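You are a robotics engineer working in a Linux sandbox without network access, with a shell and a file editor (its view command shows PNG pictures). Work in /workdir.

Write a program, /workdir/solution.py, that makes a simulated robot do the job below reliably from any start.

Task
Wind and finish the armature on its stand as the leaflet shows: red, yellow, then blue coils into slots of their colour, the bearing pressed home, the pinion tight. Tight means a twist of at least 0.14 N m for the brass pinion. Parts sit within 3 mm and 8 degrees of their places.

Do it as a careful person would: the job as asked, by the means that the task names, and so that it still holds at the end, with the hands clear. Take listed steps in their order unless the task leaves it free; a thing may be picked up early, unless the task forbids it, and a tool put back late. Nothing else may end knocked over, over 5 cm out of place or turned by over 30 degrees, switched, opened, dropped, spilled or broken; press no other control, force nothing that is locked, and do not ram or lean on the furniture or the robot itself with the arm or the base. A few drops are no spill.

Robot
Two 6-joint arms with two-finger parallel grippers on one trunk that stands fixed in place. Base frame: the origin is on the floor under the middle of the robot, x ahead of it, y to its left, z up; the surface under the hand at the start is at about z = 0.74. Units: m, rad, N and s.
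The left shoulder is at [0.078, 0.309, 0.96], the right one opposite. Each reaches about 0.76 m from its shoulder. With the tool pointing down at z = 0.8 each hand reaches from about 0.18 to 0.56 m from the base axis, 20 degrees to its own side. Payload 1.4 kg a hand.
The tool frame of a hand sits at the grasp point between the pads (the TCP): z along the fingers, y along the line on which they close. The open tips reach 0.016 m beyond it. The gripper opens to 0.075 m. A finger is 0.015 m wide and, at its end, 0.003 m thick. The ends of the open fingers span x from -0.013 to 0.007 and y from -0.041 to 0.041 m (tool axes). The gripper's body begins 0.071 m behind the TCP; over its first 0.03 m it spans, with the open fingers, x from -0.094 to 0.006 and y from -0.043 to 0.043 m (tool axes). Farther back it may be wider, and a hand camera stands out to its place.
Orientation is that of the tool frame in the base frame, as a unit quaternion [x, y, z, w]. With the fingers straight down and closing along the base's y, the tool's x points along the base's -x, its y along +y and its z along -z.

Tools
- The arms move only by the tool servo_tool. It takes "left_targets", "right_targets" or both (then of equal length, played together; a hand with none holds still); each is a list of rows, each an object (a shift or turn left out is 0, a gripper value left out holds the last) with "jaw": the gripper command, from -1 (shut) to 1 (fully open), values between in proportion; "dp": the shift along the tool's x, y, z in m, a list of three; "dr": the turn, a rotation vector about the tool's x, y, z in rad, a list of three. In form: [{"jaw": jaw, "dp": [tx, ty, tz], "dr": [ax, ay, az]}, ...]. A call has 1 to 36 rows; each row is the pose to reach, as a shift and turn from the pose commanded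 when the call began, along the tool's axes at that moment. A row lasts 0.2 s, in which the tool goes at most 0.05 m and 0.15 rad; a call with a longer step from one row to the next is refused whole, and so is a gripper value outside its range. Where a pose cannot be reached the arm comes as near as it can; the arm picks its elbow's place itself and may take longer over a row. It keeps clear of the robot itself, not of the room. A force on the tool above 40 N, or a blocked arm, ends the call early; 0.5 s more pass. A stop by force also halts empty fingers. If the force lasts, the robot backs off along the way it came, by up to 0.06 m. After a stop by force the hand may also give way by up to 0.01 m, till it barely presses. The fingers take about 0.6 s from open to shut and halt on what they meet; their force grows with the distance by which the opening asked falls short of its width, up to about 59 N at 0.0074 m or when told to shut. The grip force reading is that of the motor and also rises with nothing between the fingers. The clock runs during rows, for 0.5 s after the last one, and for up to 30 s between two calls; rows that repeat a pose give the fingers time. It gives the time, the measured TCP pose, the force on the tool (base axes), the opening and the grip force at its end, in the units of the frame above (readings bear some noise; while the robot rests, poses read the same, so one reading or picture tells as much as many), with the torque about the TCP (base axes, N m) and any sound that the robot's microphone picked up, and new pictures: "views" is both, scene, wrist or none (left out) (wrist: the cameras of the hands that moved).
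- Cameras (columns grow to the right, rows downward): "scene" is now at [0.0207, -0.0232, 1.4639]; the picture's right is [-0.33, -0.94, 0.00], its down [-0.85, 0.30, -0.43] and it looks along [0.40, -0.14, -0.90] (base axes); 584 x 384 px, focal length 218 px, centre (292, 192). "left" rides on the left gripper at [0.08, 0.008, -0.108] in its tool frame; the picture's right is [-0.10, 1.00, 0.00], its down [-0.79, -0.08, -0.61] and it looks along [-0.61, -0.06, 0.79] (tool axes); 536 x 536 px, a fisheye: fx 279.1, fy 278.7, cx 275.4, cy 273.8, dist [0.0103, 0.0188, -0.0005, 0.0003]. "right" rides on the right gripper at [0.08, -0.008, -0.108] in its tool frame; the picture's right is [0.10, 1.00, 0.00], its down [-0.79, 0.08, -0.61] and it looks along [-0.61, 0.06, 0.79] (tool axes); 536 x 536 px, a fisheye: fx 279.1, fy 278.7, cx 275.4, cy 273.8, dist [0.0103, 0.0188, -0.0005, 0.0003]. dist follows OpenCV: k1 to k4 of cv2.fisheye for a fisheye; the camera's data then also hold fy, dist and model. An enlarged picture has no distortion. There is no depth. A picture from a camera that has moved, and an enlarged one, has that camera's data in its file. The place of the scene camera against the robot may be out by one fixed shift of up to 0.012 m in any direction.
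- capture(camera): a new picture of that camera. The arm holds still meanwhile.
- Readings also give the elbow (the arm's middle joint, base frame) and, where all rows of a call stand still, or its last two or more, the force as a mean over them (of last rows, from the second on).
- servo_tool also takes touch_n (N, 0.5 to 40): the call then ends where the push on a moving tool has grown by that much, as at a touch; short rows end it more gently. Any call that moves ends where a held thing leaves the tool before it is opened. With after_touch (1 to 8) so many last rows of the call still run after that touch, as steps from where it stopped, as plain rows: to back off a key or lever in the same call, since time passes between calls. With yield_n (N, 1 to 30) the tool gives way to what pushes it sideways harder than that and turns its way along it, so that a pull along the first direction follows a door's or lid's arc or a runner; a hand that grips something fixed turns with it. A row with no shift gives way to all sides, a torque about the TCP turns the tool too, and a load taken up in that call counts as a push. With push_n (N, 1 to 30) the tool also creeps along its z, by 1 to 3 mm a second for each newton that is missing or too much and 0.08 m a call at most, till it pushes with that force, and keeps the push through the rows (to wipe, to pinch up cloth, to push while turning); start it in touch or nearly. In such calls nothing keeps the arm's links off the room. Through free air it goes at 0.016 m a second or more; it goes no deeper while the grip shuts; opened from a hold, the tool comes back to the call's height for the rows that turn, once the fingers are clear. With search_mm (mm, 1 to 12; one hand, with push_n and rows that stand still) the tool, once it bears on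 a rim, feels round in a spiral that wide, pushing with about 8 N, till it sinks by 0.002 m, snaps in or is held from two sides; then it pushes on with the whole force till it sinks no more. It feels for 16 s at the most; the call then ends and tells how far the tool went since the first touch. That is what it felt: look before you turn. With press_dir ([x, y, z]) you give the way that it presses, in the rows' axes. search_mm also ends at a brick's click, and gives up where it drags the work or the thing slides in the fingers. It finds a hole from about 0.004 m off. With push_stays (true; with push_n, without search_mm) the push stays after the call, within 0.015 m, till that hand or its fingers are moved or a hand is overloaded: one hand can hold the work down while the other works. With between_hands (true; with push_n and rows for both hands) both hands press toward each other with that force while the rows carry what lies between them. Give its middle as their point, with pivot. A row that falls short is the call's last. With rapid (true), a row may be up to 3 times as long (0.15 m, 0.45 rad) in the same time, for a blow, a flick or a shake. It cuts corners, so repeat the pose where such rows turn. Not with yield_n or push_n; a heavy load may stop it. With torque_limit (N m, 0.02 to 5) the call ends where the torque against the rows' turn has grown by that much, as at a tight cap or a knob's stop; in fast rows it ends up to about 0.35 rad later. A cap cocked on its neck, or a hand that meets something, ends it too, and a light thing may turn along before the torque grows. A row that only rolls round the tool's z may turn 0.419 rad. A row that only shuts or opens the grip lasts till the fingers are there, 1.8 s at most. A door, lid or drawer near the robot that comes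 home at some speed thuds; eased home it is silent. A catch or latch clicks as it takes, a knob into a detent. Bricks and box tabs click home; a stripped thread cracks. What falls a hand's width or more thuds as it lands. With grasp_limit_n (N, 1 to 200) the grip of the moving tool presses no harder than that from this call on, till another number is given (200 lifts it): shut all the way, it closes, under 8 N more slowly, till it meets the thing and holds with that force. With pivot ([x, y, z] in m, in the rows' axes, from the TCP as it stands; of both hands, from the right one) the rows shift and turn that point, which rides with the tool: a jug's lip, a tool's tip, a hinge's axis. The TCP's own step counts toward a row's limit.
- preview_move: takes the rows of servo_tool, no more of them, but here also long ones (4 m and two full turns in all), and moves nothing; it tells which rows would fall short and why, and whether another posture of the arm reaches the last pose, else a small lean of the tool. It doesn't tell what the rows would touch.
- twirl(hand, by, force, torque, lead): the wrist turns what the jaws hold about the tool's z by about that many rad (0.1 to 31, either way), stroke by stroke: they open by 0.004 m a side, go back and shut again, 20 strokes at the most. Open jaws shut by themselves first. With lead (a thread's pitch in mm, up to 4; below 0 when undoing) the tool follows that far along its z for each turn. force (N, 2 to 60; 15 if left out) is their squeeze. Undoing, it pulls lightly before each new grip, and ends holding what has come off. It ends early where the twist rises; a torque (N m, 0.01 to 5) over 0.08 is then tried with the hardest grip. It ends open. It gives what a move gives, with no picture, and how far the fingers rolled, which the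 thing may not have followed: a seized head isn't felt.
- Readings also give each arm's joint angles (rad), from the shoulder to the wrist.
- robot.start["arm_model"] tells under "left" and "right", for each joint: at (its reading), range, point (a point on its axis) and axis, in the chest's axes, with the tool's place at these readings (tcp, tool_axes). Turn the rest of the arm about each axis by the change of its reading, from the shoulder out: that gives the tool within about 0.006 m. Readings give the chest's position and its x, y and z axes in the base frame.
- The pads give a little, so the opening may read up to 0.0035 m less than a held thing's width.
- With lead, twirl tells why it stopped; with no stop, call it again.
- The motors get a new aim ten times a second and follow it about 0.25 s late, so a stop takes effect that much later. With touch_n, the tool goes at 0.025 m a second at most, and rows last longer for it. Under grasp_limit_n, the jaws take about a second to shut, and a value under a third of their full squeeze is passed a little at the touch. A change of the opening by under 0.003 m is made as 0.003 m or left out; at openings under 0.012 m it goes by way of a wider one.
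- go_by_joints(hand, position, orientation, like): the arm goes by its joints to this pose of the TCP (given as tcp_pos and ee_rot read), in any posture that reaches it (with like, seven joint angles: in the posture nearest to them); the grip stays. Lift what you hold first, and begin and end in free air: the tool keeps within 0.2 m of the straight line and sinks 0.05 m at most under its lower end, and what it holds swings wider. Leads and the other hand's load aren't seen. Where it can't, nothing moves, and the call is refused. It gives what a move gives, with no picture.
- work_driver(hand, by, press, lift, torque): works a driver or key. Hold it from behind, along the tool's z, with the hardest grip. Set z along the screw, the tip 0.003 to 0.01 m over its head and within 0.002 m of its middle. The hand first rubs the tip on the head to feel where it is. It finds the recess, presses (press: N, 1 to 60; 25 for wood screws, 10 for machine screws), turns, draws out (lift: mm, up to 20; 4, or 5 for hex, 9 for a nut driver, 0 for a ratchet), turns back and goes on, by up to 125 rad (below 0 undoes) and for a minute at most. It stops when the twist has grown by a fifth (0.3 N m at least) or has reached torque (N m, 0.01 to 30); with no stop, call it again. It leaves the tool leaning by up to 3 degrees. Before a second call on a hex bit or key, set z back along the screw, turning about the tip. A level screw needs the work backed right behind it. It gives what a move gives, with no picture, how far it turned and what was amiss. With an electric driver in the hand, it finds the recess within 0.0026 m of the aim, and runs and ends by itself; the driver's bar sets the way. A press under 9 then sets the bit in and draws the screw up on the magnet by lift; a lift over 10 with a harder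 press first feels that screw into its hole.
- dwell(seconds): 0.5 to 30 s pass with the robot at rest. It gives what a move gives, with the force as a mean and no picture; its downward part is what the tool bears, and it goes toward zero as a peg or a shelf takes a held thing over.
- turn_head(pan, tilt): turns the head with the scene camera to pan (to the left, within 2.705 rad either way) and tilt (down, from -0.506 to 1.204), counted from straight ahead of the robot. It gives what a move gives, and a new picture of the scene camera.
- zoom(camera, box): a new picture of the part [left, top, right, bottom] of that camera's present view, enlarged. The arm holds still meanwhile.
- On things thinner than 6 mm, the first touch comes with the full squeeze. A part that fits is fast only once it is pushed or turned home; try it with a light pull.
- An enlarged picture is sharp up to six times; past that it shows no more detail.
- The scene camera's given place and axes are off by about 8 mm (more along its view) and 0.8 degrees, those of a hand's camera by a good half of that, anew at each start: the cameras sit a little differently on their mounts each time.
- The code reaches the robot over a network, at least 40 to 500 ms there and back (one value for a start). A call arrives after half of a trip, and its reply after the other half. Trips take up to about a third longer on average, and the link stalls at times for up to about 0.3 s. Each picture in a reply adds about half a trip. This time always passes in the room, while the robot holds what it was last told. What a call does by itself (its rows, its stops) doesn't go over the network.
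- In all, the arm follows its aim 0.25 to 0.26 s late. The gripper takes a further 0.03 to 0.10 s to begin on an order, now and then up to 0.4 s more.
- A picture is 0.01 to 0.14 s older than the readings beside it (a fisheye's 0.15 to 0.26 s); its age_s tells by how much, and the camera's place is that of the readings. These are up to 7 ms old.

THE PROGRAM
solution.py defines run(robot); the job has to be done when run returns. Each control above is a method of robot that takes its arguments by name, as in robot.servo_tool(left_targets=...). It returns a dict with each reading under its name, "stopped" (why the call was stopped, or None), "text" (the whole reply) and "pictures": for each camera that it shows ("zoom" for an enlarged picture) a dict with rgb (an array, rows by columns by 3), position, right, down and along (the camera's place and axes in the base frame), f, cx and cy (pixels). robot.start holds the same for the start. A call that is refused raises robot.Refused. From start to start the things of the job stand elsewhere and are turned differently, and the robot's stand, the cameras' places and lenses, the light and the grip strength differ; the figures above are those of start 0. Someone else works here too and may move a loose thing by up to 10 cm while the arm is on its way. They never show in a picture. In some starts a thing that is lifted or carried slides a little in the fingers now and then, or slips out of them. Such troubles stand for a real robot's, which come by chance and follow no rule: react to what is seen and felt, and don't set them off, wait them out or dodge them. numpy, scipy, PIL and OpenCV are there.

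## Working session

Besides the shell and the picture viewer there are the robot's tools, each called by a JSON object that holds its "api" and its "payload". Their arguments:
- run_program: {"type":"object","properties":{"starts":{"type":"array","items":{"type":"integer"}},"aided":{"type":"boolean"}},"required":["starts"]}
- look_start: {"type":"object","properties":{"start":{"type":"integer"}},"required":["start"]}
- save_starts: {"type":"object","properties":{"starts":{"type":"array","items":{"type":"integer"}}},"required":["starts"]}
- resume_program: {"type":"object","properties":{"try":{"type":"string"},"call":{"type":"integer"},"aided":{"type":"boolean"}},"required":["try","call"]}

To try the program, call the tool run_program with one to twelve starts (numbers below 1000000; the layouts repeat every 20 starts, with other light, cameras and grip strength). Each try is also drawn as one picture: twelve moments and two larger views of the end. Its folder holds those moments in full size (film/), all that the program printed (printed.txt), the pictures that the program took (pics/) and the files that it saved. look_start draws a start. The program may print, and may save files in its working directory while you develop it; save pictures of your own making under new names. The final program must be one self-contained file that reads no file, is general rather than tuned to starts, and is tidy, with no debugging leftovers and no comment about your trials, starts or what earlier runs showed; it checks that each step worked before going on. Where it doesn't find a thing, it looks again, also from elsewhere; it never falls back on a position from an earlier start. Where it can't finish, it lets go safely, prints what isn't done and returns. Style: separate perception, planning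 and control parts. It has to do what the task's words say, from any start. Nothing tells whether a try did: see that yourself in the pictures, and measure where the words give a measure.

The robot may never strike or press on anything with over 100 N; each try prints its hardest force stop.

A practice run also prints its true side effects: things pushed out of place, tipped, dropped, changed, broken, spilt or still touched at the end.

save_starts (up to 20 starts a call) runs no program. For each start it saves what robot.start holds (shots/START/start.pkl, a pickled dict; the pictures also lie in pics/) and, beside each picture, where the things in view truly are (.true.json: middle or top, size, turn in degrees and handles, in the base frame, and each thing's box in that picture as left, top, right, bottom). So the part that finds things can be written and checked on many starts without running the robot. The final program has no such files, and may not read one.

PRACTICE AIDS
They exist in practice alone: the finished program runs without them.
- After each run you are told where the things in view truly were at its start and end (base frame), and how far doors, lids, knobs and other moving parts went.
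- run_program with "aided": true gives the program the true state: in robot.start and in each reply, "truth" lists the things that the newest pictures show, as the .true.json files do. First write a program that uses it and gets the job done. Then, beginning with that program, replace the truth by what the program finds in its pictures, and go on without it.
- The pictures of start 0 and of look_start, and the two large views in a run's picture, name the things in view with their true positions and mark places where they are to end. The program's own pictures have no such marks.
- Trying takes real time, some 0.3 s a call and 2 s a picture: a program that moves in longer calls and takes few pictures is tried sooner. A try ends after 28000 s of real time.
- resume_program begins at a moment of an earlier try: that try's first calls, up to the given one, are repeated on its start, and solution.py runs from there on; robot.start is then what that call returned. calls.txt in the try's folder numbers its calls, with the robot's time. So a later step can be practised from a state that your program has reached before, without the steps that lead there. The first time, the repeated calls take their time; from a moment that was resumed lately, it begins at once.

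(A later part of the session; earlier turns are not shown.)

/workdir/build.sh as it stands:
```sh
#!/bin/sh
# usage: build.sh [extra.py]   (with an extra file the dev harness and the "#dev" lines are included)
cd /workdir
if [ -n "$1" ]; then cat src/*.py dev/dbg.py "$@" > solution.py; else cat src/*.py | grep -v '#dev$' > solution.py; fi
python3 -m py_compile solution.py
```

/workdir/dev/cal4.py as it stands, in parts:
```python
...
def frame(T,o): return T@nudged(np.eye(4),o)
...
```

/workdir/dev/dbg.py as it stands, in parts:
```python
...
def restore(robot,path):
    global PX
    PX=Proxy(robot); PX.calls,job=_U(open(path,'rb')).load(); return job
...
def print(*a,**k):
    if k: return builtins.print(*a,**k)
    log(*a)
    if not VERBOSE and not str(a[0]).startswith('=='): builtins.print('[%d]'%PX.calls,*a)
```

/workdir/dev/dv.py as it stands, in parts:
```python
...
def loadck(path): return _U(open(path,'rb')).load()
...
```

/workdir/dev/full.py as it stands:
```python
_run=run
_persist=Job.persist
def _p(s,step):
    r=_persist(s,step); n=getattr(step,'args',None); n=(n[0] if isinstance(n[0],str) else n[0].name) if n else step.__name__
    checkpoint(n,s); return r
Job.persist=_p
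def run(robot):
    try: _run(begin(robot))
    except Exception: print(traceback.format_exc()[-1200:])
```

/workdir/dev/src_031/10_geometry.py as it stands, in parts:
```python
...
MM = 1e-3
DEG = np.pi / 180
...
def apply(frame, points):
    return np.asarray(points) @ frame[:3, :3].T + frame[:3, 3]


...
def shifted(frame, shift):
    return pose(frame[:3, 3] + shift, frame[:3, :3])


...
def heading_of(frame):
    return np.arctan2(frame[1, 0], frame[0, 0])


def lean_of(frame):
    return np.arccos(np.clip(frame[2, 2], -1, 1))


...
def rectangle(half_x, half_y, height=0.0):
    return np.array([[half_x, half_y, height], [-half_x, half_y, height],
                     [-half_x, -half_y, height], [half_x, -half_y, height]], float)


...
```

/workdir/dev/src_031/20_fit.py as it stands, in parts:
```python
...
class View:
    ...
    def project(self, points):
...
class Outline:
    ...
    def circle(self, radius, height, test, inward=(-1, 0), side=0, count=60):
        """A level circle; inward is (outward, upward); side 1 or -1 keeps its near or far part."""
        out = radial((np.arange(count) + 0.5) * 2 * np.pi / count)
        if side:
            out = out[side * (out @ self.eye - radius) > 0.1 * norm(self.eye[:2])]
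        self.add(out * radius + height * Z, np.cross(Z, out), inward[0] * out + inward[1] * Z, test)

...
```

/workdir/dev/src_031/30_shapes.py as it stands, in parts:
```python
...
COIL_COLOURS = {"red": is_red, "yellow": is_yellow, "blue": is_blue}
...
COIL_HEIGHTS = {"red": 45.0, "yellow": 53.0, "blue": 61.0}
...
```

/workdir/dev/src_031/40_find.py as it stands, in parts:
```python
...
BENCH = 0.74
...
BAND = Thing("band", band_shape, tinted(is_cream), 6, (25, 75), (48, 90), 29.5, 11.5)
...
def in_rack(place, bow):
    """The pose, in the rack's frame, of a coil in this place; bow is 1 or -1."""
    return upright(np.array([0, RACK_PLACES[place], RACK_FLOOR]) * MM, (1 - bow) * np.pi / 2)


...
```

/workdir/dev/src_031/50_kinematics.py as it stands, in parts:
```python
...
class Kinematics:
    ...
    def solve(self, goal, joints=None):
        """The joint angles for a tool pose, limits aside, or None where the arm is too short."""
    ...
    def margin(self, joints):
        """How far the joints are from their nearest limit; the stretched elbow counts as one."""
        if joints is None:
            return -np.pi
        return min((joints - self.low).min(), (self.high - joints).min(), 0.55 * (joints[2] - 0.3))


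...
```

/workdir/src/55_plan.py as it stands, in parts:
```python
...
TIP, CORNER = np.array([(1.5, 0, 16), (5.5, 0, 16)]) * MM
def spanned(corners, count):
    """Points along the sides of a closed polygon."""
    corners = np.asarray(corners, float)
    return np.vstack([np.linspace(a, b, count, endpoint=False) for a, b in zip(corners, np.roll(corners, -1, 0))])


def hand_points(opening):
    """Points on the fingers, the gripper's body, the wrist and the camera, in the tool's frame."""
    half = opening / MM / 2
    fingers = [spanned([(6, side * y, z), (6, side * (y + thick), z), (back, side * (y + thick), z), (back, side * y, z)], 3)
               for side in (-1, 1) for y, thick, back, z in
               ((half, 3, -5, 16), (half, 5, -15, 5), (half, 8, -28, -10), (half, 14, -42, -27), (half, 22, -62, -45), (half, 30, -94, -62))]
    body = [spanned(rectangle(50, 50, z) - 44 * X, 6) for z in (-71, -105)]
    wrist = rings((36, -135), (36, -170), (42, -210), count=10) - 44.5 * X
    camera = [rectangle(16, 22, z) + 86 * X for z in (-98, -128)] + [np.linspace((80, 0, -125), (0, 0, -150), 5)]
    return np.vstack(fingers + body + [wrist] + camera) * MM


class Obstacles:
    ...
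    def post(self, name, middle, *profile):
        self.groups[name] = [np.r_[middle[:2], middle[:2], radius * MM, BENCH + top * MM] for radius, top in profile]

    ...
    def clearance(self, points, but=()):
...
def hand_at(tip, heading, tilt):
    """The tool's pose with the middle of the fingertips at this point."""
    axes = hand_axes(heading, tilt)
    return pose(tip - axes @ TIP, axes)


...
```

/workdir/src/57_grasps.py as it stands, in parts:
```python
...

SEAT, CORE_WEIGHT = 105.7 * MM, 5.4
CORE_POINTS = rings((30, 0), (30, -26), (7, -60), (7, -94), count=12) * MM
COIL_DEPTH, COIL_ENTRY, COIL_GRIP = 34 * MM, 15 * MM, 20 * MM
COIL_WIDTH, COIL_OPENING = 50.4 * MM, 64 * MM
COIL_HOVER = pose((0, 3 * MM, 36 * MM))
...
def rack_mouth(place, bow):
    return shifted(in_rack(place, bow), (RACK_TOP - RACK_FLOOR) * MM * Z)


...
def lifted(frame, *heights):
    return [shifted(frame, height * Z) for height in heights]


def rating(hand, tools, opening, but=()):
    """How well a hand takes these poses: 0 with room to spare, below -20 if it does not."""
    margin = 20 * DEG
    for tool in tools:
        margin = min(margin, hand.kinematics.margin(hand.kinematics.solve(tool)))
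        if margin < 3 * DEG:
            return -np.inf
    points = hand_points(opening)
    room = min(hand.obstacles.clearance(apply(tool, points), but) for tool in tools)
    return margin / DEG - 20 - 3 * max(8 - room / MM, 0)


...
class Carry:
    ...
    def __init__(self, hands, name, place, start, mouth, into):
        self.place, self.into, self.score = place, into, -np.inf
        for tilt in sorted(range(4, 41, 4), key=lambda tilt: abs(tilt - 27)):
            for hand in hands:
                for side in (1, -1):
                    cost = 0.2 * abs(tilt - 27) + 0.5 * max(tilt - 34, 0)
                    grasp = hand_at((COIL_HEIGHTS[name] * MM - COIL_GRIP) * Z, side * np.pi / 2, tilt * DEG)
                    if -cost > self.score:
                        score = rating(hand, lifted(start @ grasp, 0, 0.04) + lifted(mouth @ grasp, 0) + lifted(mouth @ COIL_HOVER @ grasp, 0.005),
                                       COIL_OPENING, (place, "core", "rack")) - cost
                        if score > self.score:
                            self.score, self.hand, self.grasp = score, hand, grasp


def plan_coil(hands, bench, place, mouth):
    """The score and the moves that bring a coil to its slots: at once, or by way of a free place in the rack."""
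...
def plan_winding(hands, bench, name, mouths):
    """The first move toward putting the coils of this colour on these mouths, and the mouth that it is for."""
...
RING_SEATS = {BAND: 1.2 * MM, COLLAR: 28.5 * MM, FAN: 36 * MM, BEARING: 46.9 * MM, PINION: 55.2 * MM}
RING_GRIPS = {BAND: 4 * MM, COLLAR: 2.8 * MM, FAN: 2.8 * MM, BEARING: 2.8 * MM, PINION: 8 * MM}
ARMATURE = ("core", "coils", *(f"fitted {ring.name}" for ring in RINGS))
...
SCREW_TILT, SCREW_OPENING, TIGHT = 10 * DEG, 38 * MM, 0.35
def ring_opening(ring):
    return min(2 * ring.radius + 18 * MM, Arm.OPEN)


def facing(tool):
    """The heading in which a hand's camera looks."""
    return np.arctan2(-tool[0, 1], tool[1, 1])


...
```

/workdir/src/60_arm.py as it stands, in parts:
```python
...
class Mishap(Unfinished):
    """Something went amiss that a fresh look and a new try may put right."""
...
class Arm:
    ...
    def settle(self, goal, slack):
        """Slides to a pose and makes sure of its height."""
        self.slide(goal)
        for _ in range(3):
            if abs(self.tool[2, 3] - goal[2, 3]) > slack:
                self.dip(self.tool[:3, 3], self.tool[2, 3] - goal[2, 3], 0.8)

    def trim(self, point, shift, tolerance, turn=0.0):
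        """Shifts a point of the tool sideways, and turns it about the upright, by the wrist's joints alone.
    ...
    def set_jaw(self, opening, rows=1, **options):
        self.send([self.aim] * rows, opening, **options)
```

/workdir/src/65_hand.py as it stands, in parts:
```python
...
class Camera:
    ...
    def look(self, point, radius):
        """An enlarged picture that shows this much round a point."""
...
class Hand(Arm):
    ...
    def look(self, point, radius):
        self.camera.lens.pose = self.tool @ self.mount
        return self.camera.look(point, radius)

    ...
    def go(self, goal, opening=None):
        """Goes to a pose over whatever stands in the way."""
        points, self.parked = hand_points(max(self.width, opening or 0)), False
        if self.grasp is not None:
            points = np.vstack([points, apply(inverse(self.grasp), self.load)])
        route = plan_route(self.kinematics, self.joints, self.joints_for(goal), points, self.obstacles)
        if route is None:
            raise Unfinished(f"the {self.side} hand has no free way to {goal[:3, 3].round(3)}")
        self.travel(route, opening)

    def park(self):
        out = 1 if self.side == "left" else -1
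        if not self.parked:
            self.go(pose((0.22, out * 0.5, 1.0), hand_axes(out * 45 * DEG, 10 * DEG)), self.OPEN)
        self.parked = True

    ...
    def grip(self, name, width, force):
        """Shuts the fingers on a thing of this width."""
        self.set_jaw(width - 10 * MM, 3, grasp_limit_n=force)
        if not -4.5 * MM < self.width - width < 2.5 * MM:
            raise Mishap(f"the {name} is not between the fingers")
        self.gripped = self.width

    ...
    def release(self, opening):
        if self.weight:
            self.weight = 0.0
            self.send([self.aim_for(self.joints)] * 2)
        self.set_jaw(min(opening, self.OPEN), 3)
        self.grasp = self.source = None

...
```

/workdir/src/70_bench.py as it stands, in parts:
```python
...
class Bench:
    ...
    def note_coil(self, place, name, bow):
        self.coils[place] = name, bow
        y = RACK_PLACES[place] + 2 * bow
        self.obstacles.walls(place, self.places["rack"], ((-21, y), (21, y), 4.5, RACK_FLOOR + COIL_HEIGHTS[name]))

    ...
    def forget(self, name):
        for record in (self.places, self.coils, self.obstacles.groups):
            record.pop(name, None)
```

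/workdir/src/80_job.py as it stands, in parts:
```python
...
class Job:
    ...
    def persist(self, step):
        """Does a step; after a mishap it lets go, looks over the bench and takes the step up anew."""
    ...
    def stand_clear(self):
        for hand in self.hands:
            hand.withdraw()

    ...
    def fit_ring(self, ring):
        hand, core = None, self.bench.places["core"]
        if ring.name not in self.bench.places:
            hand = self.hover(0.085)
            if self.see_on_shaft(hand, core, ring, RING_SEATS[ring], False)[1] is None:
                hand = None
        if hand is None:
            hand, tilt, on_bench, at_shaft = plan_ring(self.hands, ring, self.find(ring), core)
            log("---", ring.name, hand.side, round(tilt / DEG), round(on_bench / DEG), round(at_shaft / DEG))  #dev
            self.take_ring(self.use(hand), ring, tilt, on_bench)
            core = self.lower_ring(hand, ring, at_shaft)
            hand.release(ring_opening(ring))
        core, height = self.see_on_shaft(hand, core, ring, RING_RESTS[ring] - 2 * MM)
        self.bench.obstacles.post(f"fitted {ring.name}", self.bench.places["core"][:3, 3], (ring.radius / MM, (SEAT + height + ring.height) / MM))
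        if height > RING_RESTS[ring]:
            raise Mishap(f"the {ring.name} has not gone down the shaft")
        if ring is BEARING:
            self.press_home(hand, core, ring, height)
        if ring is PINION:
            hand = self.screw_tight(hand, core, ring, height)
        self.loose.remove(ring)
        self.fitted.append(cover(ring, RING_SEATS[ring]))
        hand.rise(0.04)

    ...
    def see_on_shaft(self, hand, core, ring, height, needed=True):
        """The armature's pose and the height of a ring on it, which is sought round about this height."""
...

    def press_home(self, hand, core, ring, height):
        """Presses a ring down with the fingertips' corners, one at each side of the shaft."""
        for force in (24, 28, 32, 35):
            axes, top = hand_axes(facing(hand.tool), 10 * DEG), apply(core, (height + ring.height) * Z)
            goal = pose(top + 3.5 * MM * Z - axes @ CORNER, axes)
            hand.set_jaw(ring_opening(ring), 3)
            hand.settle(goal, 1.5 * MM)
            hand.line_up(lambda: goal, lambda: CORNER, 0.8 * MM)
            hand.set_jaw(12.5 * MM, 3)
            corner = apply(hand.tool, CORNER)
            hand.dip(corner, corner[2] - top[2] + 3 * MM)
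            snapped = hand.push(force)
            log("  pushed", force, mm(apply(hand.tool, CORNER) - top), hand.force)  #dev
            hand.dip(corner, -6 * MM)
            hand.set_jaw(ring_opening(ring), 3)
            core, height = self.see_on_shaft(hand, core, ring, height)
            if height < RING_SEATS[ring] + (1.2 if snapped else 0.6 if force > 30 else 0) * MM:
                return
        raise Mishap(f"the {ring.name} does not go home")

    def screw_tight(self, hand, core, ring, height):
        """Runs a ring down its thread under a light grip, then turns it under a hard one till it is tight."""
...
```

```bash
cd /workdir; cat runs/040_start12/log.txt | cut -c1-170 | grep -v 'in hand\|coil in mouth'; cat > dev/t.py <<'E'
exec(open('/workdir/dev/dv.py').read())
calls,job=loadck('/workdir/runs/040_start12/ck_red.pkl')
b=job.bench
print(b.coils); 
for k,v in b.places.items(): print(k,v[:3,3],np.degrees(heading_of(v)))
print(b.leaflet)
for h in job.hands: print(h.side,np.round(h.errors*1e3,1))
for k,mouth in enumerate(job.mouths['yellow']):
  for h in job.hands:
    for side in (1,-1):
        row=[]
        for tilt in range(-20,61,8):
            grasp=hand_at((53*MM-COIL_GRIP)*Z,side*np.pi/2,tilt*DEG); m=b.places['core']@mouth
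            tools=[m@grasp,shifted(m@COIL_HOVER@grasp,0.005*Z)]
            mg=min(h.kinematics.margin(h.kinematics.solve(t)) for t in tools)/DEG
            room=min(h.obstacles.clearance(apply(t,hand_points(COIL_OPENING)),('core','rack')) for t in tools)/MM
            row.append('%d:%.0f/%.0f'%(tilt,mg,room))
        print(k,h.side,side,round(facing(m@grasp)/DEG),' '.join(row))
E
python3 dev/t.py
```

```text
[6]   found stand [ 449.2 -104.4  740. ] 0.85 0.90
[7]   found core [ 525.2 -263.4  842. ] 0.78 0.89
[10]   found rack [485.3 135.9 740. ] 0.55 0.83
[13]   found band [ 512.5 -435.   740. ] 0.81 0.96
[14]   found collar [ 545.9 -153.   740. ] 0.95 0.98
[15]   found fan [ 368.6 -212.   740. ] 0.93 1.00
[16]   found bearing [ 443.4 -410.9  740. ] 0.85 0.69
[17]   found pinion [ 592.5 -435.1  740. ] 0.85 0.90
[20]   calibrate left stand [4.1 2.5 6.1] [-0.8  0.6  1.8]
[22]   calibrate left rack [ 6.2  1.5 -5.2] [ 0.1  0.3 -0.3]
[26]   calibrate right stand [-0.9 -4.3 -7.1] [-1.1  3.8 -2. ]
[28]   calibrate right core [ 0.9 -0.3 -1.7] [0.2 0.4 0.3]
[28] == checkpoint prepare call 28
[28] --- core right 20 1
[45]   core seated [ 0.5 -1.1 -2.6] [-0.4  0.4  0.1]
[46] == checkpoint mount_core call 46
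[46] --- red 0 None 0 right 36 -2.8
[52]   at coil [-0.7 -0.4  1.1] [-0.2  0.  -0. ] dq [ 3.4 -7.7 -3.2  3.8  8.8  6.8] F [-3.  -1.3 -0.5] w 63.5
[64]   coil seated 0.57 [-0.4 -0.4  0.1] [-0.7  0.2  0.1]
[65] --- red 1 None 0 left 40 -8.7
[72]   at coil [-0.7 -0.1 -0.9] [-0.1 -0.2  0. ] dq [  2.1  -7.1   7.4 -10.7   5.7   8.3] F [ 1.   0.3 -0.4] w 63.8
[88]   coil seated 0.64 [0.9 0.2 0. ] [-0.6 -0.4  1.5]
[89] == checkpoint red call 89
[89] stopped, since no hand can bring a yellow coil to its slots; not done: the yellow coils, the blue coils, the band, the collar, the fan, the bearing, the pinion
{2: ('yellow', 1), 3: ('yellow', 1), 4: ('blue', 1), 5: ('blue', 1)}
stand [ 0.449 -0.104  0.74 ] 0.5474461253918484
rack [0.485 0.136 0.74 ] 0.5808723458960614
band [ 0.512 -0.435  0.74 ] -0.4237385826118526
collar [ 0.546 -0.153  0.74 ] -0.1724427472291626
fan [ 0.369 -0.212  0.74 ] -0.002366613786003936
bearing [ 0.443 -0.411  0.74 ] -0.06833881884368938
pinion [ 0.593 -0.435  0.74 ] 17.975749445179044
core [ 0.449 -0.104  0.846] 0.5474461253918484
[array([0.663, 0.038, 0.74 ]), array([ 0.696, -0.276,  0.74 ])]
left [ -3.5   3.1   5.4  -7.3   3.9 -34.5  -8.9  -6.2  -0.5]
right [  3.4  -8.8   0.2 -59.5   3.6 -30.3 -19.6  -5.2  -1.4]
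0 left 1 61 -20:-180/21 -12:-180/22 -4:-180/23 4:-180/23 12:-180/22 20:-180/21 28:-180/21 36:-180/20 44:-180/20 52:-180/19 60:-180/19
0 left -1 -119 -20:-180/21 -12:-180/22 -4:-180/22 4:-180/23 12:-180/22 20:-180/22 28:-180/21 36:-180/20 44:-180/20 52:-180/20 60:-180/19
0 right 1 61 -20:-180/21 -12:-180/22 -4:-180/23 4:-10/23 12:11/22 20:24/21 28:35/21 36:41/20 44:46/20 52:51/19 60:49/19
0 right -1 -119 -20:-23/21 -12:-24/22 -4:-26/22 4:-28/23 12:-30/22 20:-180/22 28:-180/21 36:-180/20 44:-180/20 52:-180/20 60:-180/19
1 left 1 -119 -20:-180/22 -12:-180/23 -4:-180/23 4:-180/23 12:-180/22 20:-180/21 28:-180/21 36:-180/20 44:-180/20 52:-180/20 60:-180/19
1 left -1 61 -20:-180/21 -12:-180/22 -4:-180/22 4:-180/23 12:-180/23 20:-180/22 28:-180/22 36:-180/21 44:-180/21 52:-180/20 60:-180/20
1 right 1 -119 -20:-21/22 -12:-23/23 -4:-24/23 4:-26/23 12:-29/22 20:-32/21 28:-180/21 36:-180/20 44:-180/20 52:-180/20 60:-180/19
1 right -1 61 -20:-180/21 -12:-180/22 -4:-180/22 4:-0/23 12:14/23 20:26/22 28:37/22 36:43/21 44:48/21 52:53/20 60:48/20
```

```bash
cd /workdir; cat > dev/t.py <<'E'
exec(open('/workdir/dev/dv.py').read())
calls,job=loadck('/workdir/runs/040_start12/ck_red.pkl')
b=job.bench
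for place in range(5):
  for h in job.hands:
    for side in (1,-1):
        row=[]
        for tilt in range(4,53,4):
            grasp=hand_at((53*MM-COIL_GRIP)*Z,side*np.pi/2,tilt*DEG); m=b.places['rack']@in_rack(place,1); mo=b.places['rack']@rack_mouth(place,1)
            tools=lifted(m@grasp,0,0.04); t2=[mo@grasp,shifted(mo@COIL_HOVER@grasp,0.005*Z)]
            mg=[min(h.kinematics.margin(h.kinematics.solve(t)) for t in tt)/DEG for tt in (tools,t2)]
            room=min(h.obstacles.clearance(apply(t,hand_points(COIL_OPENING)),(place,2,'core','rack')) for t in tools+t2)/MM
            row.append('%d:%.0f,%.0f/%.0f'%(tilt,max(mg[0],-9),max(mg[1],-9),room))
        if any(not r.split(':')[1].startswith('-9') for r in row): print(place,h.side,side,round(facing(m@grasp)/DEG),' '.join(row))
for place in (2,3):
  for m in job.mouths['yellow']:
    s,p=plan_coil(job.hands,b,place,m); print(place,s,[(c.place,c.into,c.score,getattr(c,'hand',None) and c.hand.side) for c in p])
E
python3 dev/t.py; grep -h -- '--- \(red\|yellow\|blue\)' runs/0{39,40}*/log.txt | awk '{print $3,$4,$(NF-2),$(NF-1),($5=="None"?"direct":$5 $6)}' | sort | uniq -c
```

```text
0 left 1 91 4:-2,-2/29 8:-4,-4/21 12:-6,-6/13 16:-9,-9/4 20:-9,-9/-5 24:-9,-9/-10 28:-9,-9/-8 32:-9,-9/-6 36:-9,-9/-8 40:-9,-9/-9 44:-9,-9/-10 48:-9,-9/-11 52:-9,-9/-11
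0 left -1 -89 4:-9,-9/19 8:9,7/27 12:14,13/36 16:18,17/44 20:22,20/53 24:24,23/44 28:27,26/34 32:29,28/25 36:31,30/18 40:33,32/15 44:35,34/6 48:36,36/-0 52:38,37/-0
0 right 1 91 4:-9,-9/29 8:-9,-9/21 12:-9,-9/13 16:-9,-9/4 20:-9,-9/-5 24:1,-9/-10 28:11,7/-8 32:16,14/-6 36:20,18/-8 40:23,21/-9 44:26,25/-10 48:28,27/-11 52:31,30/-11
1 left 1 91 4:2,2/50 8:0,0/42 12:-1,-1/32 16:-3,-3/24 20:-5,-5/18 24:-9,-9/13 28:-9,-9/2 32:-9,-9/-6 36:-9,-9/-9 40:-9,-9/-10 44:-9,-9/-11 48:-9,-9/-11 52:-9,-9/-11
1 left -1 -89 4:16,13/60 8:19,18/67 12:22,21/63 16:24,23/54 20:27,26/45 24:29,28/36 28:31,30/27 32:32,31/20 36:34,33/17 40:35,34/15 44:36,36/6 48:38,37/-2 52:38,38/-0
1 right 1 91 4:-9,-9/50 8:-9,-9/42 12:-9,-9/32 16:-9,-9/24 20:-9,-9/18 24:-9,-9/13 28:-9,-9/2 32:1,-9/-6 36:11,8/-9 40:17,14/-10 44:21,19/-11 48:24,22/-11 52:27,26/-11
2 left 1 91 4:7,7/17 8:5,5/20 12:3,3/22 16:1,1/25 20:-0,-0/27 24:-3,-3/30 28:-5,-5/32 32:-8,-9/32 36:-9,-9/27 40:-9,-9/24 44:-9,-9/21 48:-9,-9/20 52:-9,-9/18
2 left -1 -89 4:22,19/35 8:25,22/33 12:27,25/32 16:29,28/30 20:30,29/28 24:32,31/27 28:33,32/24 32:34,33/20 36:35,35/17 40:36,36/15 44:37,37/6 48:38,37/-2 52:37,37/-0
2 right 1 91 4:-9,-9/17 8:-9,-9/20 12:-9,-9/22 16:-9,-9/25 20:-9,-9/27 24:-9,-9/30 28:-9,-9/32 32:-9,-9/32 36:-9,-9/27 40:2,-9/24 44:12,9/21 48:17,15/20 52:21,20/18
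3 left 1 91 4:12,12/15 8:10,10/17 12:8,8/19 16:6,6/21 20:4,4/24 24:2,2/26 28:-0,-0/29 32:-2,-2/32 36:-5,-5/34 40:-8,-9/35 44:-9,-9/36 48:-9,-9/37 52:-9,-9/37
3 left -1 -89 4:26,23/35 8:28,25/33 12:30,27/31 16:32,29/28 20:33,30/25 24:34,32/23 28:35,33/20 32:36,35/17 36:36,35/15 40:37,36/13 44:37,36/11 48:37,37/10 52:35,35/9
3 right 1 91 4:-9,-9/15 8:-9,-9/17 12:-9,-9/19 16:-9,-9/21 20:-9,-9/24 24:-9,-9/26 28:-9,-9/29 32:-9,-9/32 36:-9,-9/34 40:-9,-9/35 44:-9,-9/36 48:2,-9/37 52:12,9/37
4 left 1 91 4:17,17/15 8:16,16/17 12:14,14/19 16:12,12/21 20:10,10/24 24:8,8/23 28:5,5/22 32:3,3/19 36:0,0/16 40:-3,-3/14 44:-6,-6/12 48:-9,-9/9 52:-9,-9/8
4 left -1 -89 4:28,25/14 8:29,26/17 12:31,28/19 16:32,29/22 20:33,30/24 24:34,30/23 28:34,31/20 32:35,31/17 36:35,32/15 40:33,32/13 44:31,30/11 48:29,28/10 52:26,26/9
2 -51.51125916437803 [(2, (0, 1), -0.2, 'left'), (0, None, np.float64(-46.31125916437803), 'right')]
2 -70.94200461430555 [(2, (0, -1), np.float64(-19.6307454499275), 'left'), (0, None, np.float64(-46.31125916437804), 'right')]
3 -51.51125916437803 [(3, (0, 1), -0.2, 'left'), (0, None, np.float64(-46.31125916437803), 'right')]
3 -65.93575771071792 [(3, (0, -1), np.float64(-14.624498546339881), 'left'), (0, None, np.float64(-46.31125916437804), 'right')]
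      1 blue 1 left 36 direct
      1 blue 2 left 36 direct
      1 blue 2 left 40 direct
      7 blue 4 left 32 direct
      6 blue 4 left 36 direct
      1 blue 4 left 40 direct
      1 blue 5 left 12 (4,-1)
      2 blue 5 left 16 (2,-1)
      1 blue 5 left 20 (1,-1)
      1 blue 5 left 28 direct
      8 blue 5 left 32 direct
      1 red 0 left 40 direct
      7 red 0 right 28 direct
      6 red 0 right 32 direct
      1 red 0 right 36 direct
      7 red 1 left 36 direct
      7 red 1 left 40 direct
      1 red 1 right 32 direct
     27 yellow 2 right 40 direct
      1 yellow 3 left 12 (2,-1)
      9 yellow 3 left 4 (2,-1)
      3 yellow 3 left 8 (2,-1)
```

```bash
cd /workdir; cat > dev/e30.py <<'E'
def run(robot):
    job=restore(robot,'/workdir/runs/040_start12/ck_red.pkl')
    for h in job.hands: h.set_jaw(None)
    L,R=job.hands
    L.park()
    for k,(hd,tl) in enumerate([(90,40),(0,60),(-60,20)]):
        R.go(hand_at(np.array([0.33 if hd else 0.42,-0.1 if hd>=0 else -0.3,1.0]),hd*DEG,tl*DEG))
        cam=apply(R.tool,np.array([0.05,0,-0.11]))
        v=job.bench.camera.look(cam,0.09)
        im=np.clip(v.rgb*1.6,0,255).astype(np.uint8); im=cv2.resize(im,None,fx=1.5,fy=1.5,interpolation=cv2.INTER_CUBIC)
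        for uv in v.project(apply(R.tool,hand_points(R.width))): cv2.circle(im,tuple(np.rint(uv*1.5).astype(int)),2,(255,0,255),-1)
        cv2.circle(im,tuple(np.rint(v.project((R.tool@R.mount)[:3,3])*1.5).astype(int)),3,(0,255,0),-1)
        cv2.imwrite('cam%d.png'%k,im[...,::-1])
E
./build.sh dev/e30.py
```

```text
(no output)
```

{"api": "resume_program", "payload": {"try": "040_start12", "call": 89}}

```text
start 12: the program ran to its end; ended at 237 s after 11 calls; force stops 0; side effects: none; picture: runs/041_start12/film.png
truly, at the start (base frame, m): unwound core middle [0.53, -0.26, 0.828], turned -70.0 degrees; red sleeved coil middle [0.495, 0.038, 0.768], turned 0.0 degrees; red sleeved coil middle [0.495, 0.08, 0.768], turned 0.0 degrees; yellow sleeved coil middle [0.495, 0.122, 0.772], turned 0.0 degrees; yellow sleeved coil middle [0.495, 0.164, 0.772], turned 0.0 degrees; blue sleeved coil middle [0.495, 0.206, 0.776], turned 0.0 degrees; blue sleeved coil middle [0.495, 0.248, 0.776], turned 0.0 degrees; binding band middle [0.516, -0.43, 0.746], turned -85.0 degrees; shaft collar middle [0.553, -0.149, 0.744], turned -63.0 degrees; cooling fan middle [0.374, -0.207, 0.745], turned -99.0 degrees; ball bearing middle [0.447, -0.406, 0.744], turned -114.0 degrees; brass pinion middle [0.597, -0.431, 0.749], turned -122.0 degrees
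truly, at the end (base frame, m): unwound core middle [0.458, -0.097, 0.833], turned -90.0 degrees; red sleeved coil middle [0.466, -0.097, 0.834], turned -90.0 degrees; red sleeved coil middle [0.45, -0.097, 0.835], turned 91.0 degrees; yellow sleeved coil middle [0.495, 0.122, 0.772], turned 0.0 degrees; yellow sleeved coil middle [0.495, 0.164, 0.772], turned 0.0 degrees; blue sleeved coil middle [0.495, 0.206, 0.776], turned 0.0 degrees; blue sleeved coil middle [0.495, 0.248, 0.776], turned 0.0 degrees; binding band middle [0.516, -0.43, 0.746], turned -85.0 degrees; shaft collar middle [0.553, -0.149, 0.744], turned -63.0 degrees; cooling fan middle [0.374, -0.207, 0.745], turned -99.0 degrees; ball bearing middle [0.447, -0.406, 0.744], turned -114.0 degrees; brass pinion middle [0.597, -0.431, 0.749], turned -122.0 degrees
```

```bash
cd /workdir; python3 -c "
import cv2,numpy as np
ims=[cv2.imread('runs/041_start12/cam%d.png'%k) for k in range(3)]
print(ims[0].shape); ims=[i[:, 130:-130] for i in ims]
cv2.imwrite('view/a.png',np.hstack(ims))"
```

```text
(576, 876, 3)
```

View /workdir/view/a.png

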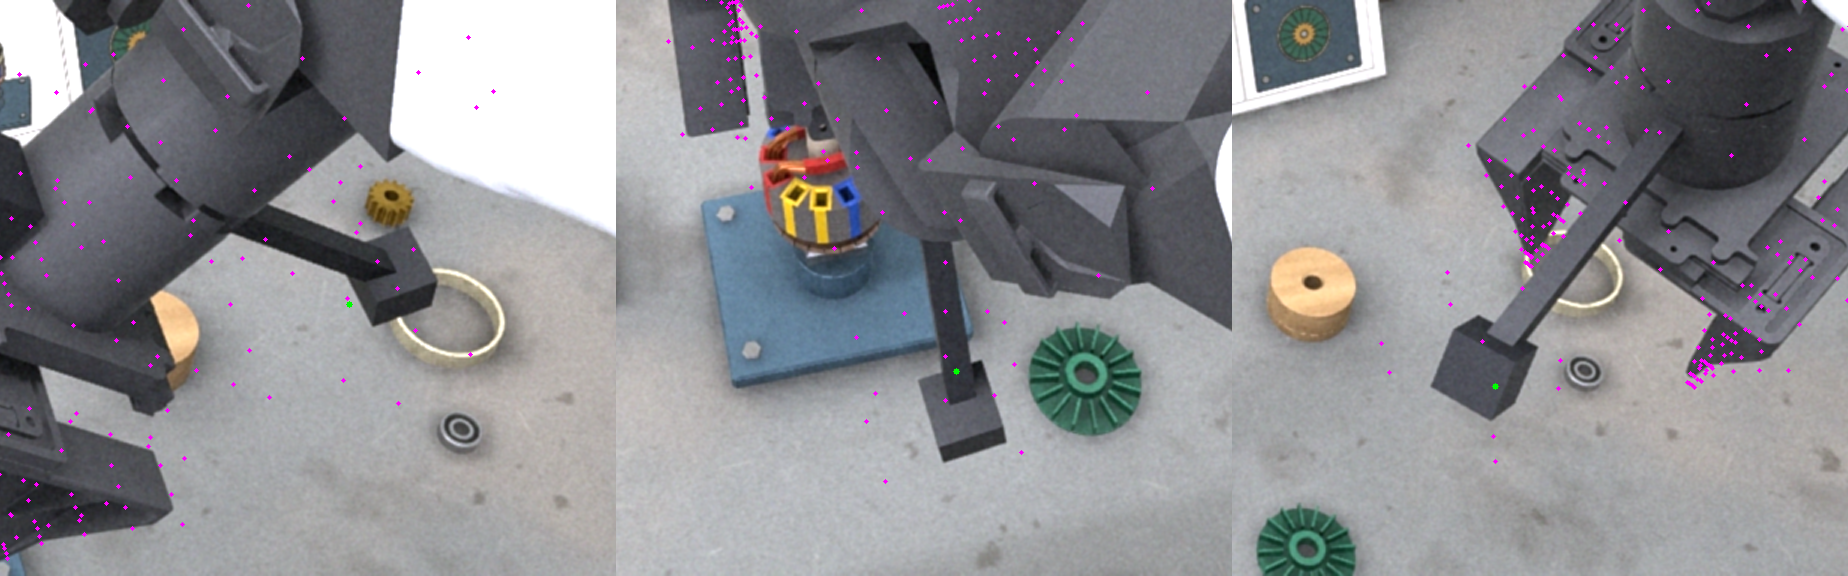

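```bash
cd /workdir; for d in runs/039* runs/040*; do echo -n "$(basename $d): "; grep 'on shaft' $d/log.txt | sed 's/.*core \[[^]]*\] \[\(.*\)\]/\1/' | awk '{printf "%.1f ", sqrt($1*$1+$2*$2)}'; echo; done; grep -h 'core share' runs/040_start12/fits/log.txt | cut -c1-90
```

```text
039_start0: 0.2 0.2 0.3 0.2 0.2 0.3 0.2 0.2 0.2 0.3 0.1 0.0 0.1 0.1 0.3 
039_start1: 0.5 0.5 0.3 0.3 0.4 0.3 0.1 0.1 0.2 0.3 0.4 0.4 0.6 0.6 0.7 
039_start2: 0.6 0.6 0.5 0.4 0.4 0.6 0.3 0.1 0.1 0.2 0.3 0.4 0.6 0.8 0.6 
040_start10: 0.5 0.5 0.4 0.4 0.4 0.3 0.3 0.3 0.3 0.3 0.3 0.3 0.4 0.4 0.6 
040_start11: 
040_start12: 
040_start13: 0.5 0.5 0.3 0.4 0.3 0.4 0.2 0.3 0.2 0.2 0.2 0.2 0.3 0.2 0.3 
040_start14: 0.9 0.5 0.5 0.4 0.4 0.5 0.1 0.1 0.0 0.0 0.1 0.2 0.1 0.1 0.3 
040_start3: 0.2 0.2 0.3 0.2 0.1 0.4 0.1 0.2 0.1 0.4 0.4 0.5 0.2 0.2 0.2 
040_start4: 0.5 0.3 0.3 0.3 0.3 
040_start5: 0.7 0.6 0.4 0.4 0.3 0.4 0.2 0.3 0.3 0.4 0.3 0.3 0.2 0.2 0.3 
040_start6: 0.5 0.4 0.4 0.2 0.3 0.4 0.2 0.2 0.1 0.2 0.2 0.1 0.0 0.1 0.0 
040_start7: 0.5 0.4 0.5 0.4 0.4 0.6 0.2 0.3 0.3 0.4 0.3 0.3 0.3 0.2 0.3 
040_start8: 0.6 0.6 0.5 0.5 0.4 0.5 0.2 0.2 0.2 0.2 0.1 0.1 0.1 0.1 0.4 
040_start9: 0.4 0.4 0.3 0.4 0.4 0.3 0.3 0.3 0.5 0.5 0.5 0.6 0.7 0.6 0.4 
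[28] core share 0.99 off [ 0.9 -0.3 -1.7] [0.2 0.4 0.3] doubt [0.1 0.  0.1] [0.1 0.1 0.1]
[28] core share 0.99 off [ 0. -0. -0.] [ 0.  0. -0.] doubt [0.1 0.  0.1] [0.1 0.1 0.1]
[30] core share 1.00 off [ 1.8 -0.9  1. ] [0.2 0.  0.1] doubt [0.1 0.  0.1] [0.1 0.1 0. ]
[32] core share 0.99 off [-0.2  0.3 -0.1] [ 0. -0.  0.] doubt [0.1 0.  0.1] [0.1 0.1 0. ]
[38] core share 0.92 off [ 0.3  0.1 -0.4] [0.  0.  0.2] doubt [0.1 0.  0.1] [0.1 0.1 0. ]
[41] core share 0.92 off [-0. -0. -0.] [ 0. -0.  0.] doubt [0.1 0.  0.1] [0.1 0.1 0. ]
[45] core share 0.95 off [ 0.5 -1.1 -2.6] [-0.4  0.4  0.1] doubt [0.1 0.  0.1] [0.1 0.1 0.
[56] core share 0.93 off [ 5.1  2.9 -0.1] [-2.2  2.6 -0.1] doubt [0.2 0.1 0.1] [0.1 0.1 0.
[58] core share 0.93 off [-0.1  0.1  0.3] [-0.   0.1 -0. ] doubt [0.2 0.  0.1] [0.1 0.1 0.
[60] core share 0.99 off [0.3 0.6 0.1] [ 0.1 -0.1  0.1] doubt [0.1 0.1 0.1] [0.1 0.2 0.1]
[62] core share 0.93 off [ 0.  -0.1 -0. ] [-0.2 -0.1 -0. ] doubt [0.1 0.1 0.1] [0.1 0.2 0.
[64] core share 0.95 off [ 0.3 -0.3 -0.1] [ 0.1  0.2 -0. ] doubt [0.1 0.  0.1] [0.1 0.1 0.
[77] core share 0.93 off [3.2 2.7 2.4] [-2.8  2.   0.4] doubt [0.2 0.1 0.1] [0.1 0.2 0.2]
[79] core share 0.93 off [-0.6 -0.2 -0.4] [0.  0.2 0. ] doubt [0.2 0.1 0.1] [0.1 0.2 0.2]
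[81] core share 0.89 off [-0.3 -0.2 -0.3] [ 0.1  0.  -0. ] doubt [0.2 0.1 0.1] [0.1 0.2 0.
[84] core share 0.92 off [-0.1 -0.2 -0.1] [-0.  -0.1 -0. ] doubt [0.1 0.1 0.1] [0.1 0.2 0.
[86] core share 0.85 off [ 0.3  0.4 -0.3] [ 0.1 -0.   0. ] doubt [0.1 0.1 0.1] [0.1 0.2 0.
[88] core share 0.87 off [ 0.  -0.1  0.2] [-0. -0.  0.] doubt [0.1 0.1 0.1] [0.1 0.2 0.1]
```

```bash
cd /workdir; cp -r src dev/src_040; python3 - <<'E'
import re
def sub(f,a,b):
    s=open(f).read(); assert s.count(a)==1,(f,a,s.count(a)); open(f,'w').write(s.replace(a,b))
sub('src/55_plan.py','def hand_points(opening):\n    """Points on the fingers, the gripper\'s body, the wrist and the camera, in the tool\'s frame."""',
 'def hand_points(opening, mount):\n    """Points on the fingers, the gripper\'s body, the wrist and the camera on its stalk, in the tool\'s frame."""')
sub('src/55_plan.py','''    camera = [rectangle(16, 22, z) + 86 * X for z in (-98, -128)] + [np.linspace((80, 0, -125), (0, 0, -150), 5)]
    return np.vstack(fingers + body + [wrist] + camera) * MM''',
'''    camera = apply(mount, np.vstack([spanned(rectangle(12, 12, z), 2) for z in (-2, -26)]) * MM) / MM
    stalk = [np.linspace(camera.mean(0), (-15, 0, -150), 12) + corner for corner in rectangle(5, 5)[:, ::-1]]
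    return np.vstack([*fingers, *body, wrist, camera, *stalk]) * MM''')
sub('src/57_grasps.py','points = hand_points(opening)','points = hand_points(opening, hand.mount)')
sub('src/65_hand.py','hand_points(max(self.width, opening or 0))','hand_points(max(self.width, opening or 0), self.mount)')
sub('src/57_grasps.py','range(4, 41, 4)','range(4, 49, 4)')
sub('src/57_grasps.py','''                        score = rating(hand, lifted(start @ grasp, 0, 0.04) + lifted(mouth @ grasp, 0) + lifted(mouth @ COIL_HOVER @ grasp, 0.005),
                                       COIL_OPENING, (place, "core", "rack")) - cost
''','''                        score = min(rating(hand, lifted(start @ grasp, 0, 0.02, 0.04), COIL_OPENING, (place, "rack")),
                                    rating(hand, [mouth @ grasp, shifted(mouth @ COIL_HOVER @ grasp, 0.005 * Z)], COIL_OPENING,
                                           (place, "rack") if into else (place, *ARMATURE))) - cost
''')
E
cat > dev/t_plan2.py <<'E'
exec(open('/workdir/dev/dv.py').read())
import time
for d in sorted(glob.glob('/workdir/runs/039*')+glob.glob('/workdir/runs/040*')):
    calls,job=loadck(d+'/ck_mount_core.pkl'); b=job.bench; out=[]; t0=time.time()
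    try:
      for name in COIL_COLOURS:
        mouths=job.mouths[name]
        while mouths:
            c,k=plan_winding(job.hands,b,name,mouths)
            out.append('%s%d%s%d%s(%.0f)'%(name[0],c.place,c.hand.side[0].upper(),round(180-lean_of(c.grasp)/DEG),'>%d'%c.into[0] if c.into else '',c.score))
            b.forget(c.place)
            if c.into: b.note_coil(c.into[0],name,c.into[1])
            else:
                del mouths[k]; b.obstacles.post("coils", b.places['core'][:3, 3], (25, (SEAT - COIL_DEPTH) / MM + COIL_HEIGHTS[name]))
    except Unfinished as e: out.append(str(e))
    print(d.split('_')[-1],' '.join(out),'%.0fs'%(time.time()-t0),flush=True)
E
python3 dev/t_plan2.py
```

```text
start0 r0R32(-1) r1L36(-14) y2L28>0(-0) y0R32(-1) y3L16>0(-12) y0R32(-1) b4L36(-3) b5L16>2(-2) b2L40(-6) 47s
start1 r1L36(-8) r0R16(-15) y2R40(-8) y3L4>2(-8) y2R40(-8) b4L32(-2) b5L32(-8) 26s
start2 r0L36(-9) r1R32(-14) y2R48(-11) y3L8>2(-8) y2R48(-11) b4L36(-3) b5L32(-11) 45s
start10 r1R36(-3) r0L36(-4) y2R44(-8) y3L4>0(-17) y0R28(-1) b4L32(-1) b5L28(-13) 28s
start11 r1R36(-3) r0L36(-5) y2R44(-8) y3L4>1(-13) y1R36(-3) b4L32(-1) b5L8>1(-4) b1L36(-3) 32s
start12 r0L36(-9) r1R36(-11) y2R48(-14) y3L4>1(-13) y1R40(-11) b4L32(-2) b5L8>3(-4) b3L36(-3) 43s
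start13 r1R36(-5) r0L36(-10) y2L28>1(-0) y1R36(-5) y3L8>1(-10) y1R36(-5) b4L36(-3) b5L20>1(-1) b1L36(-4) 52s
start14 r1R40(-6) r0L36(-15) y2L28>1(-0) y1R40(-6) y3L16>1(-12) y1R40(-6) b4L36(-3) b5L12>4(-4) b4L40(-6) 57s
start3 r1R36(-4) r0L36(-8) y2L28>1(-0) y1R36(-5) y3L8>1(-9) y1R36(-5) b4L32(-2) b5L32(-9) 45s
start4 r0R28(-0) r1L36(-6) y2R44(-8) y3L12>0(-12) y0R28(-0) b4L32(-1) b5L32(-10) 27s
start5 r1L36(-4) r0R44(-8) y2R48(-11) y3L12>0(-13) y0R44(-8) b4L32(-1) b5L32(-11) 37s
start6 r0R28(-2) r1L40(-7) y2R44(-9) y3L16>0(-13) y0R28(-1) b4L36(-3) b5L16>2(-2) b2L36(-5) 30s
start7 r1R32(-1) r0L36(-9) y2R40(-6) y3L8>1(-11) y1R32(-1) b4L32(-2) b5L32(-10) 29s
start8 r1R36(-3) r0L36(-9) y2R44(-9) y3L8>1(-11) y1R36(-3) b4L36(-3) b5L32(-10) 32s
start9 r0R28(-0) r1L36(-8) y2R44(-9) y3L12>0(-11) y0R28(-1) b4L32(-1) b5L32(-8) 20s
```

```bash
cd /workdir; python3 - <<'E'
def sub(f,a,b):
    s=open(f).read(); assert s.count(a)==1,(f,a,s.count(a)); open(f,'w').write(s.replace(a,b))
sub('src/80_job.py','''            hand = self.screw_tight(hand, core, ring, height)
''','''            hand = self.screw_tight(hand, core, ring, height)
        if ring is not BAND:
            self.straighten(hand, core, ring)
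''')
sub('src/80_job.py','''    def press_home(self''','''    def straighten(self, hand, core, ring):
        """Sets the armature upright, by a ring on its shaft, if it has come to lean in its socket."""
        for _ in range(4):
            core, height = self.see_on_shaft(hand, core, ring, RING_SEATS[ring])
            if lean_of(core) < 1.5 * DEG:
                return
            tip = apply(core, (height + RING_GRIPS[ring]) * Z)
            hand.settle(hand_at(tip, facing(hand.tool), SCREW_TILT), 1.2 * MM)
            hand.grip(ring.name, 2 * ring.radius, 10)
            hand.trim(apply(hand.tool, TIP), (SOCKET_FLOOR - tip[2]) * core[:3, 2], 0.6 * MM)
            hand.release(ring_opening(ring))
        raise Mishap("the armature leans in its stand")

    def press_home(self''')
sub('src/57_grasps.py','SEAT, CORE_WEIGHT = 105.7 * MM, 5.4','SEAT, SOCKET_FLOOR, CORE_WEIGHT = 105.7 * MM, BENCH + 11 * MM, 5.4')
E
cat > dev/rest.py <<'E'
def carry_on(robot,path,skip):
    job=restore(robot,path)
    for h in job.hands: h.set_jaw(None)
    steps=job.steps()[skip:]
    try:
        while steps:
            job.persist(steps[0][1]); steps.pop(0)
    except (Unfinished,robot.Refused) as reason: print('stopped',reason); print(traceback.format_exc()[-900:])
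    job.stand_clear()
E
sed -n '/^_persist/,/^Job.persist/p' dev/full.py >> dev/rest.py
cat > dev/e31.py <<'E'
def run(robot): carry_on(robot,'/workdir/runs/040_start12/ck_red.pkl',3)
E
./build.sh dev/rest.py dev/e31.py
```

```text
(no output)
```

{"api": "resume_program", "payload": {"try": "040_start12", "call": 89}}

```text
start 12: the program ran to its end; ended at 1769 s after 734 calls; force stops 0; side effects: none; picture: runs/042_start12/film.png
truly, at the start (base frame, m): unwound core middle [0.53, -0.26, 0.828], turned -70.0 degrees; red sleeved coil middle [0.495, 0.038, 0.768], turned 0.0 degrees; red sleeved coil middle [0.495, 0.08, 0.768], turned 0.0 degrees; yellow sleeved coil middle [0.495, 0.122, 0.772], turned 0.0 degrees; yellow sleeved coil middle [0.495, 0.164, 0.772], turned 0.0 degrees; blue sleeved coil middle [0.495, 0.206, 0.776], turned 0.0 degrees; blue sleeved coil middle [0.495, 0.248, 0.776], turned 0.0 degrees; binding band middle [0.516, -0.43, 0.746], turned -85.0 degrees; shaft collar middle [0.553, -0.149, 0.744], turned -63.0 degrees; cooling fan middle [0.374, -0.207, 0.745], turned -99.0 degrees; ball bearing middle [0.447, -0.406, 0.744], turned -114.0 degrees; brass pinion middle [0.597, -0.431, 0.749], turned -122.0 degrees
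truly, at the end (base frame, m): unwound core middle [0.454, -0.1, 0.833], turned -92.0 degrees; red sleeved coil middle [0.461, -0.1, 0.834], turned -93.0 degrees; red sleeved coil middle [0.446, -0.099, 0.834], turned 88.0 degrees; yellow sleeved coil middle [0.458, -0.093, 0.838], turned -32.0 degrees; yellow sleeved coil middle [0.449, -0.107, 0.838], turned 148.0 degrees; blue sleeved coil middle [0.45, -0.093, 0.842], turned 27.0 degrees; blue sleeved coil middle [0.457, -0.106, 0.842], turned -152.0 degrees; binding band middle [0.454, -0.099, 0.852], turned -46.0 degrees; shaft collar middle [0.454, -0.099, 0.879], turned -56.0 degrees; cooling fan middle [0.454, -0.099, 0.887], turned -98.0 degrees; ball bearing middle [0.453, -0.1, 0.897], turned -72.0 degrees; brass pinion middle [0.453, -0.099, 0.91], turned -85.0 degrees
[101]    [101] STOPPED stopped in row 4 (right hand): the held thing left the tool; the commanded pose is now the measured one
[101] trying again: stopped in row 4 (right hand): the held thing left the tool; the commanded pose is now the measured one
[530] trying again: the fan does not go over the shaft
[632]    [632] heard snap
[819] stopped the right arm cannot reach [ 0.45 -0.1   0.97]
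[819]    r=_persist(s,step); n=getattr(step,'args',None); n=(n[0] if isinstance(n[0],str) else n[0].name) if n else step.__name__
  File "solution.py", line 1585, in persist
    return step()
  File "solution.py", line 1786, in fit_ring
    hand.rise(0.04)
    ~~~~~~~~~^^^^^^
  File "solution.py", line 1392, in rise
    self.slide(shifted(self.tool, height * Z), learn=0)
    ~~~~~~~~~~^^^^^^^^^^^^^^^^^^^^^^^^^^^^^^^^^^^^^^^^^
  File "solution.py", line 1243, in slide
    self.follow(self.line(goal, pace), opening, learn)
                ~~~~~~~~~^^^^^^^^^^^^
  File "solution.py", line 1235, in line
    swing = np.abs(self.joints_for(goal) - joints)[:4].max()
                   ~~~~~~~~~~~~~~~^^^^^^
  File "solution.py", line 1219, in joints_for
    raise Unfinished(f"the {self.side} arm cannot reach {goal[:3, 3].round(3)}")
<run_path>.Unfinished: the right arm cannot reach [ 0.45 -0.1   0.97]
```

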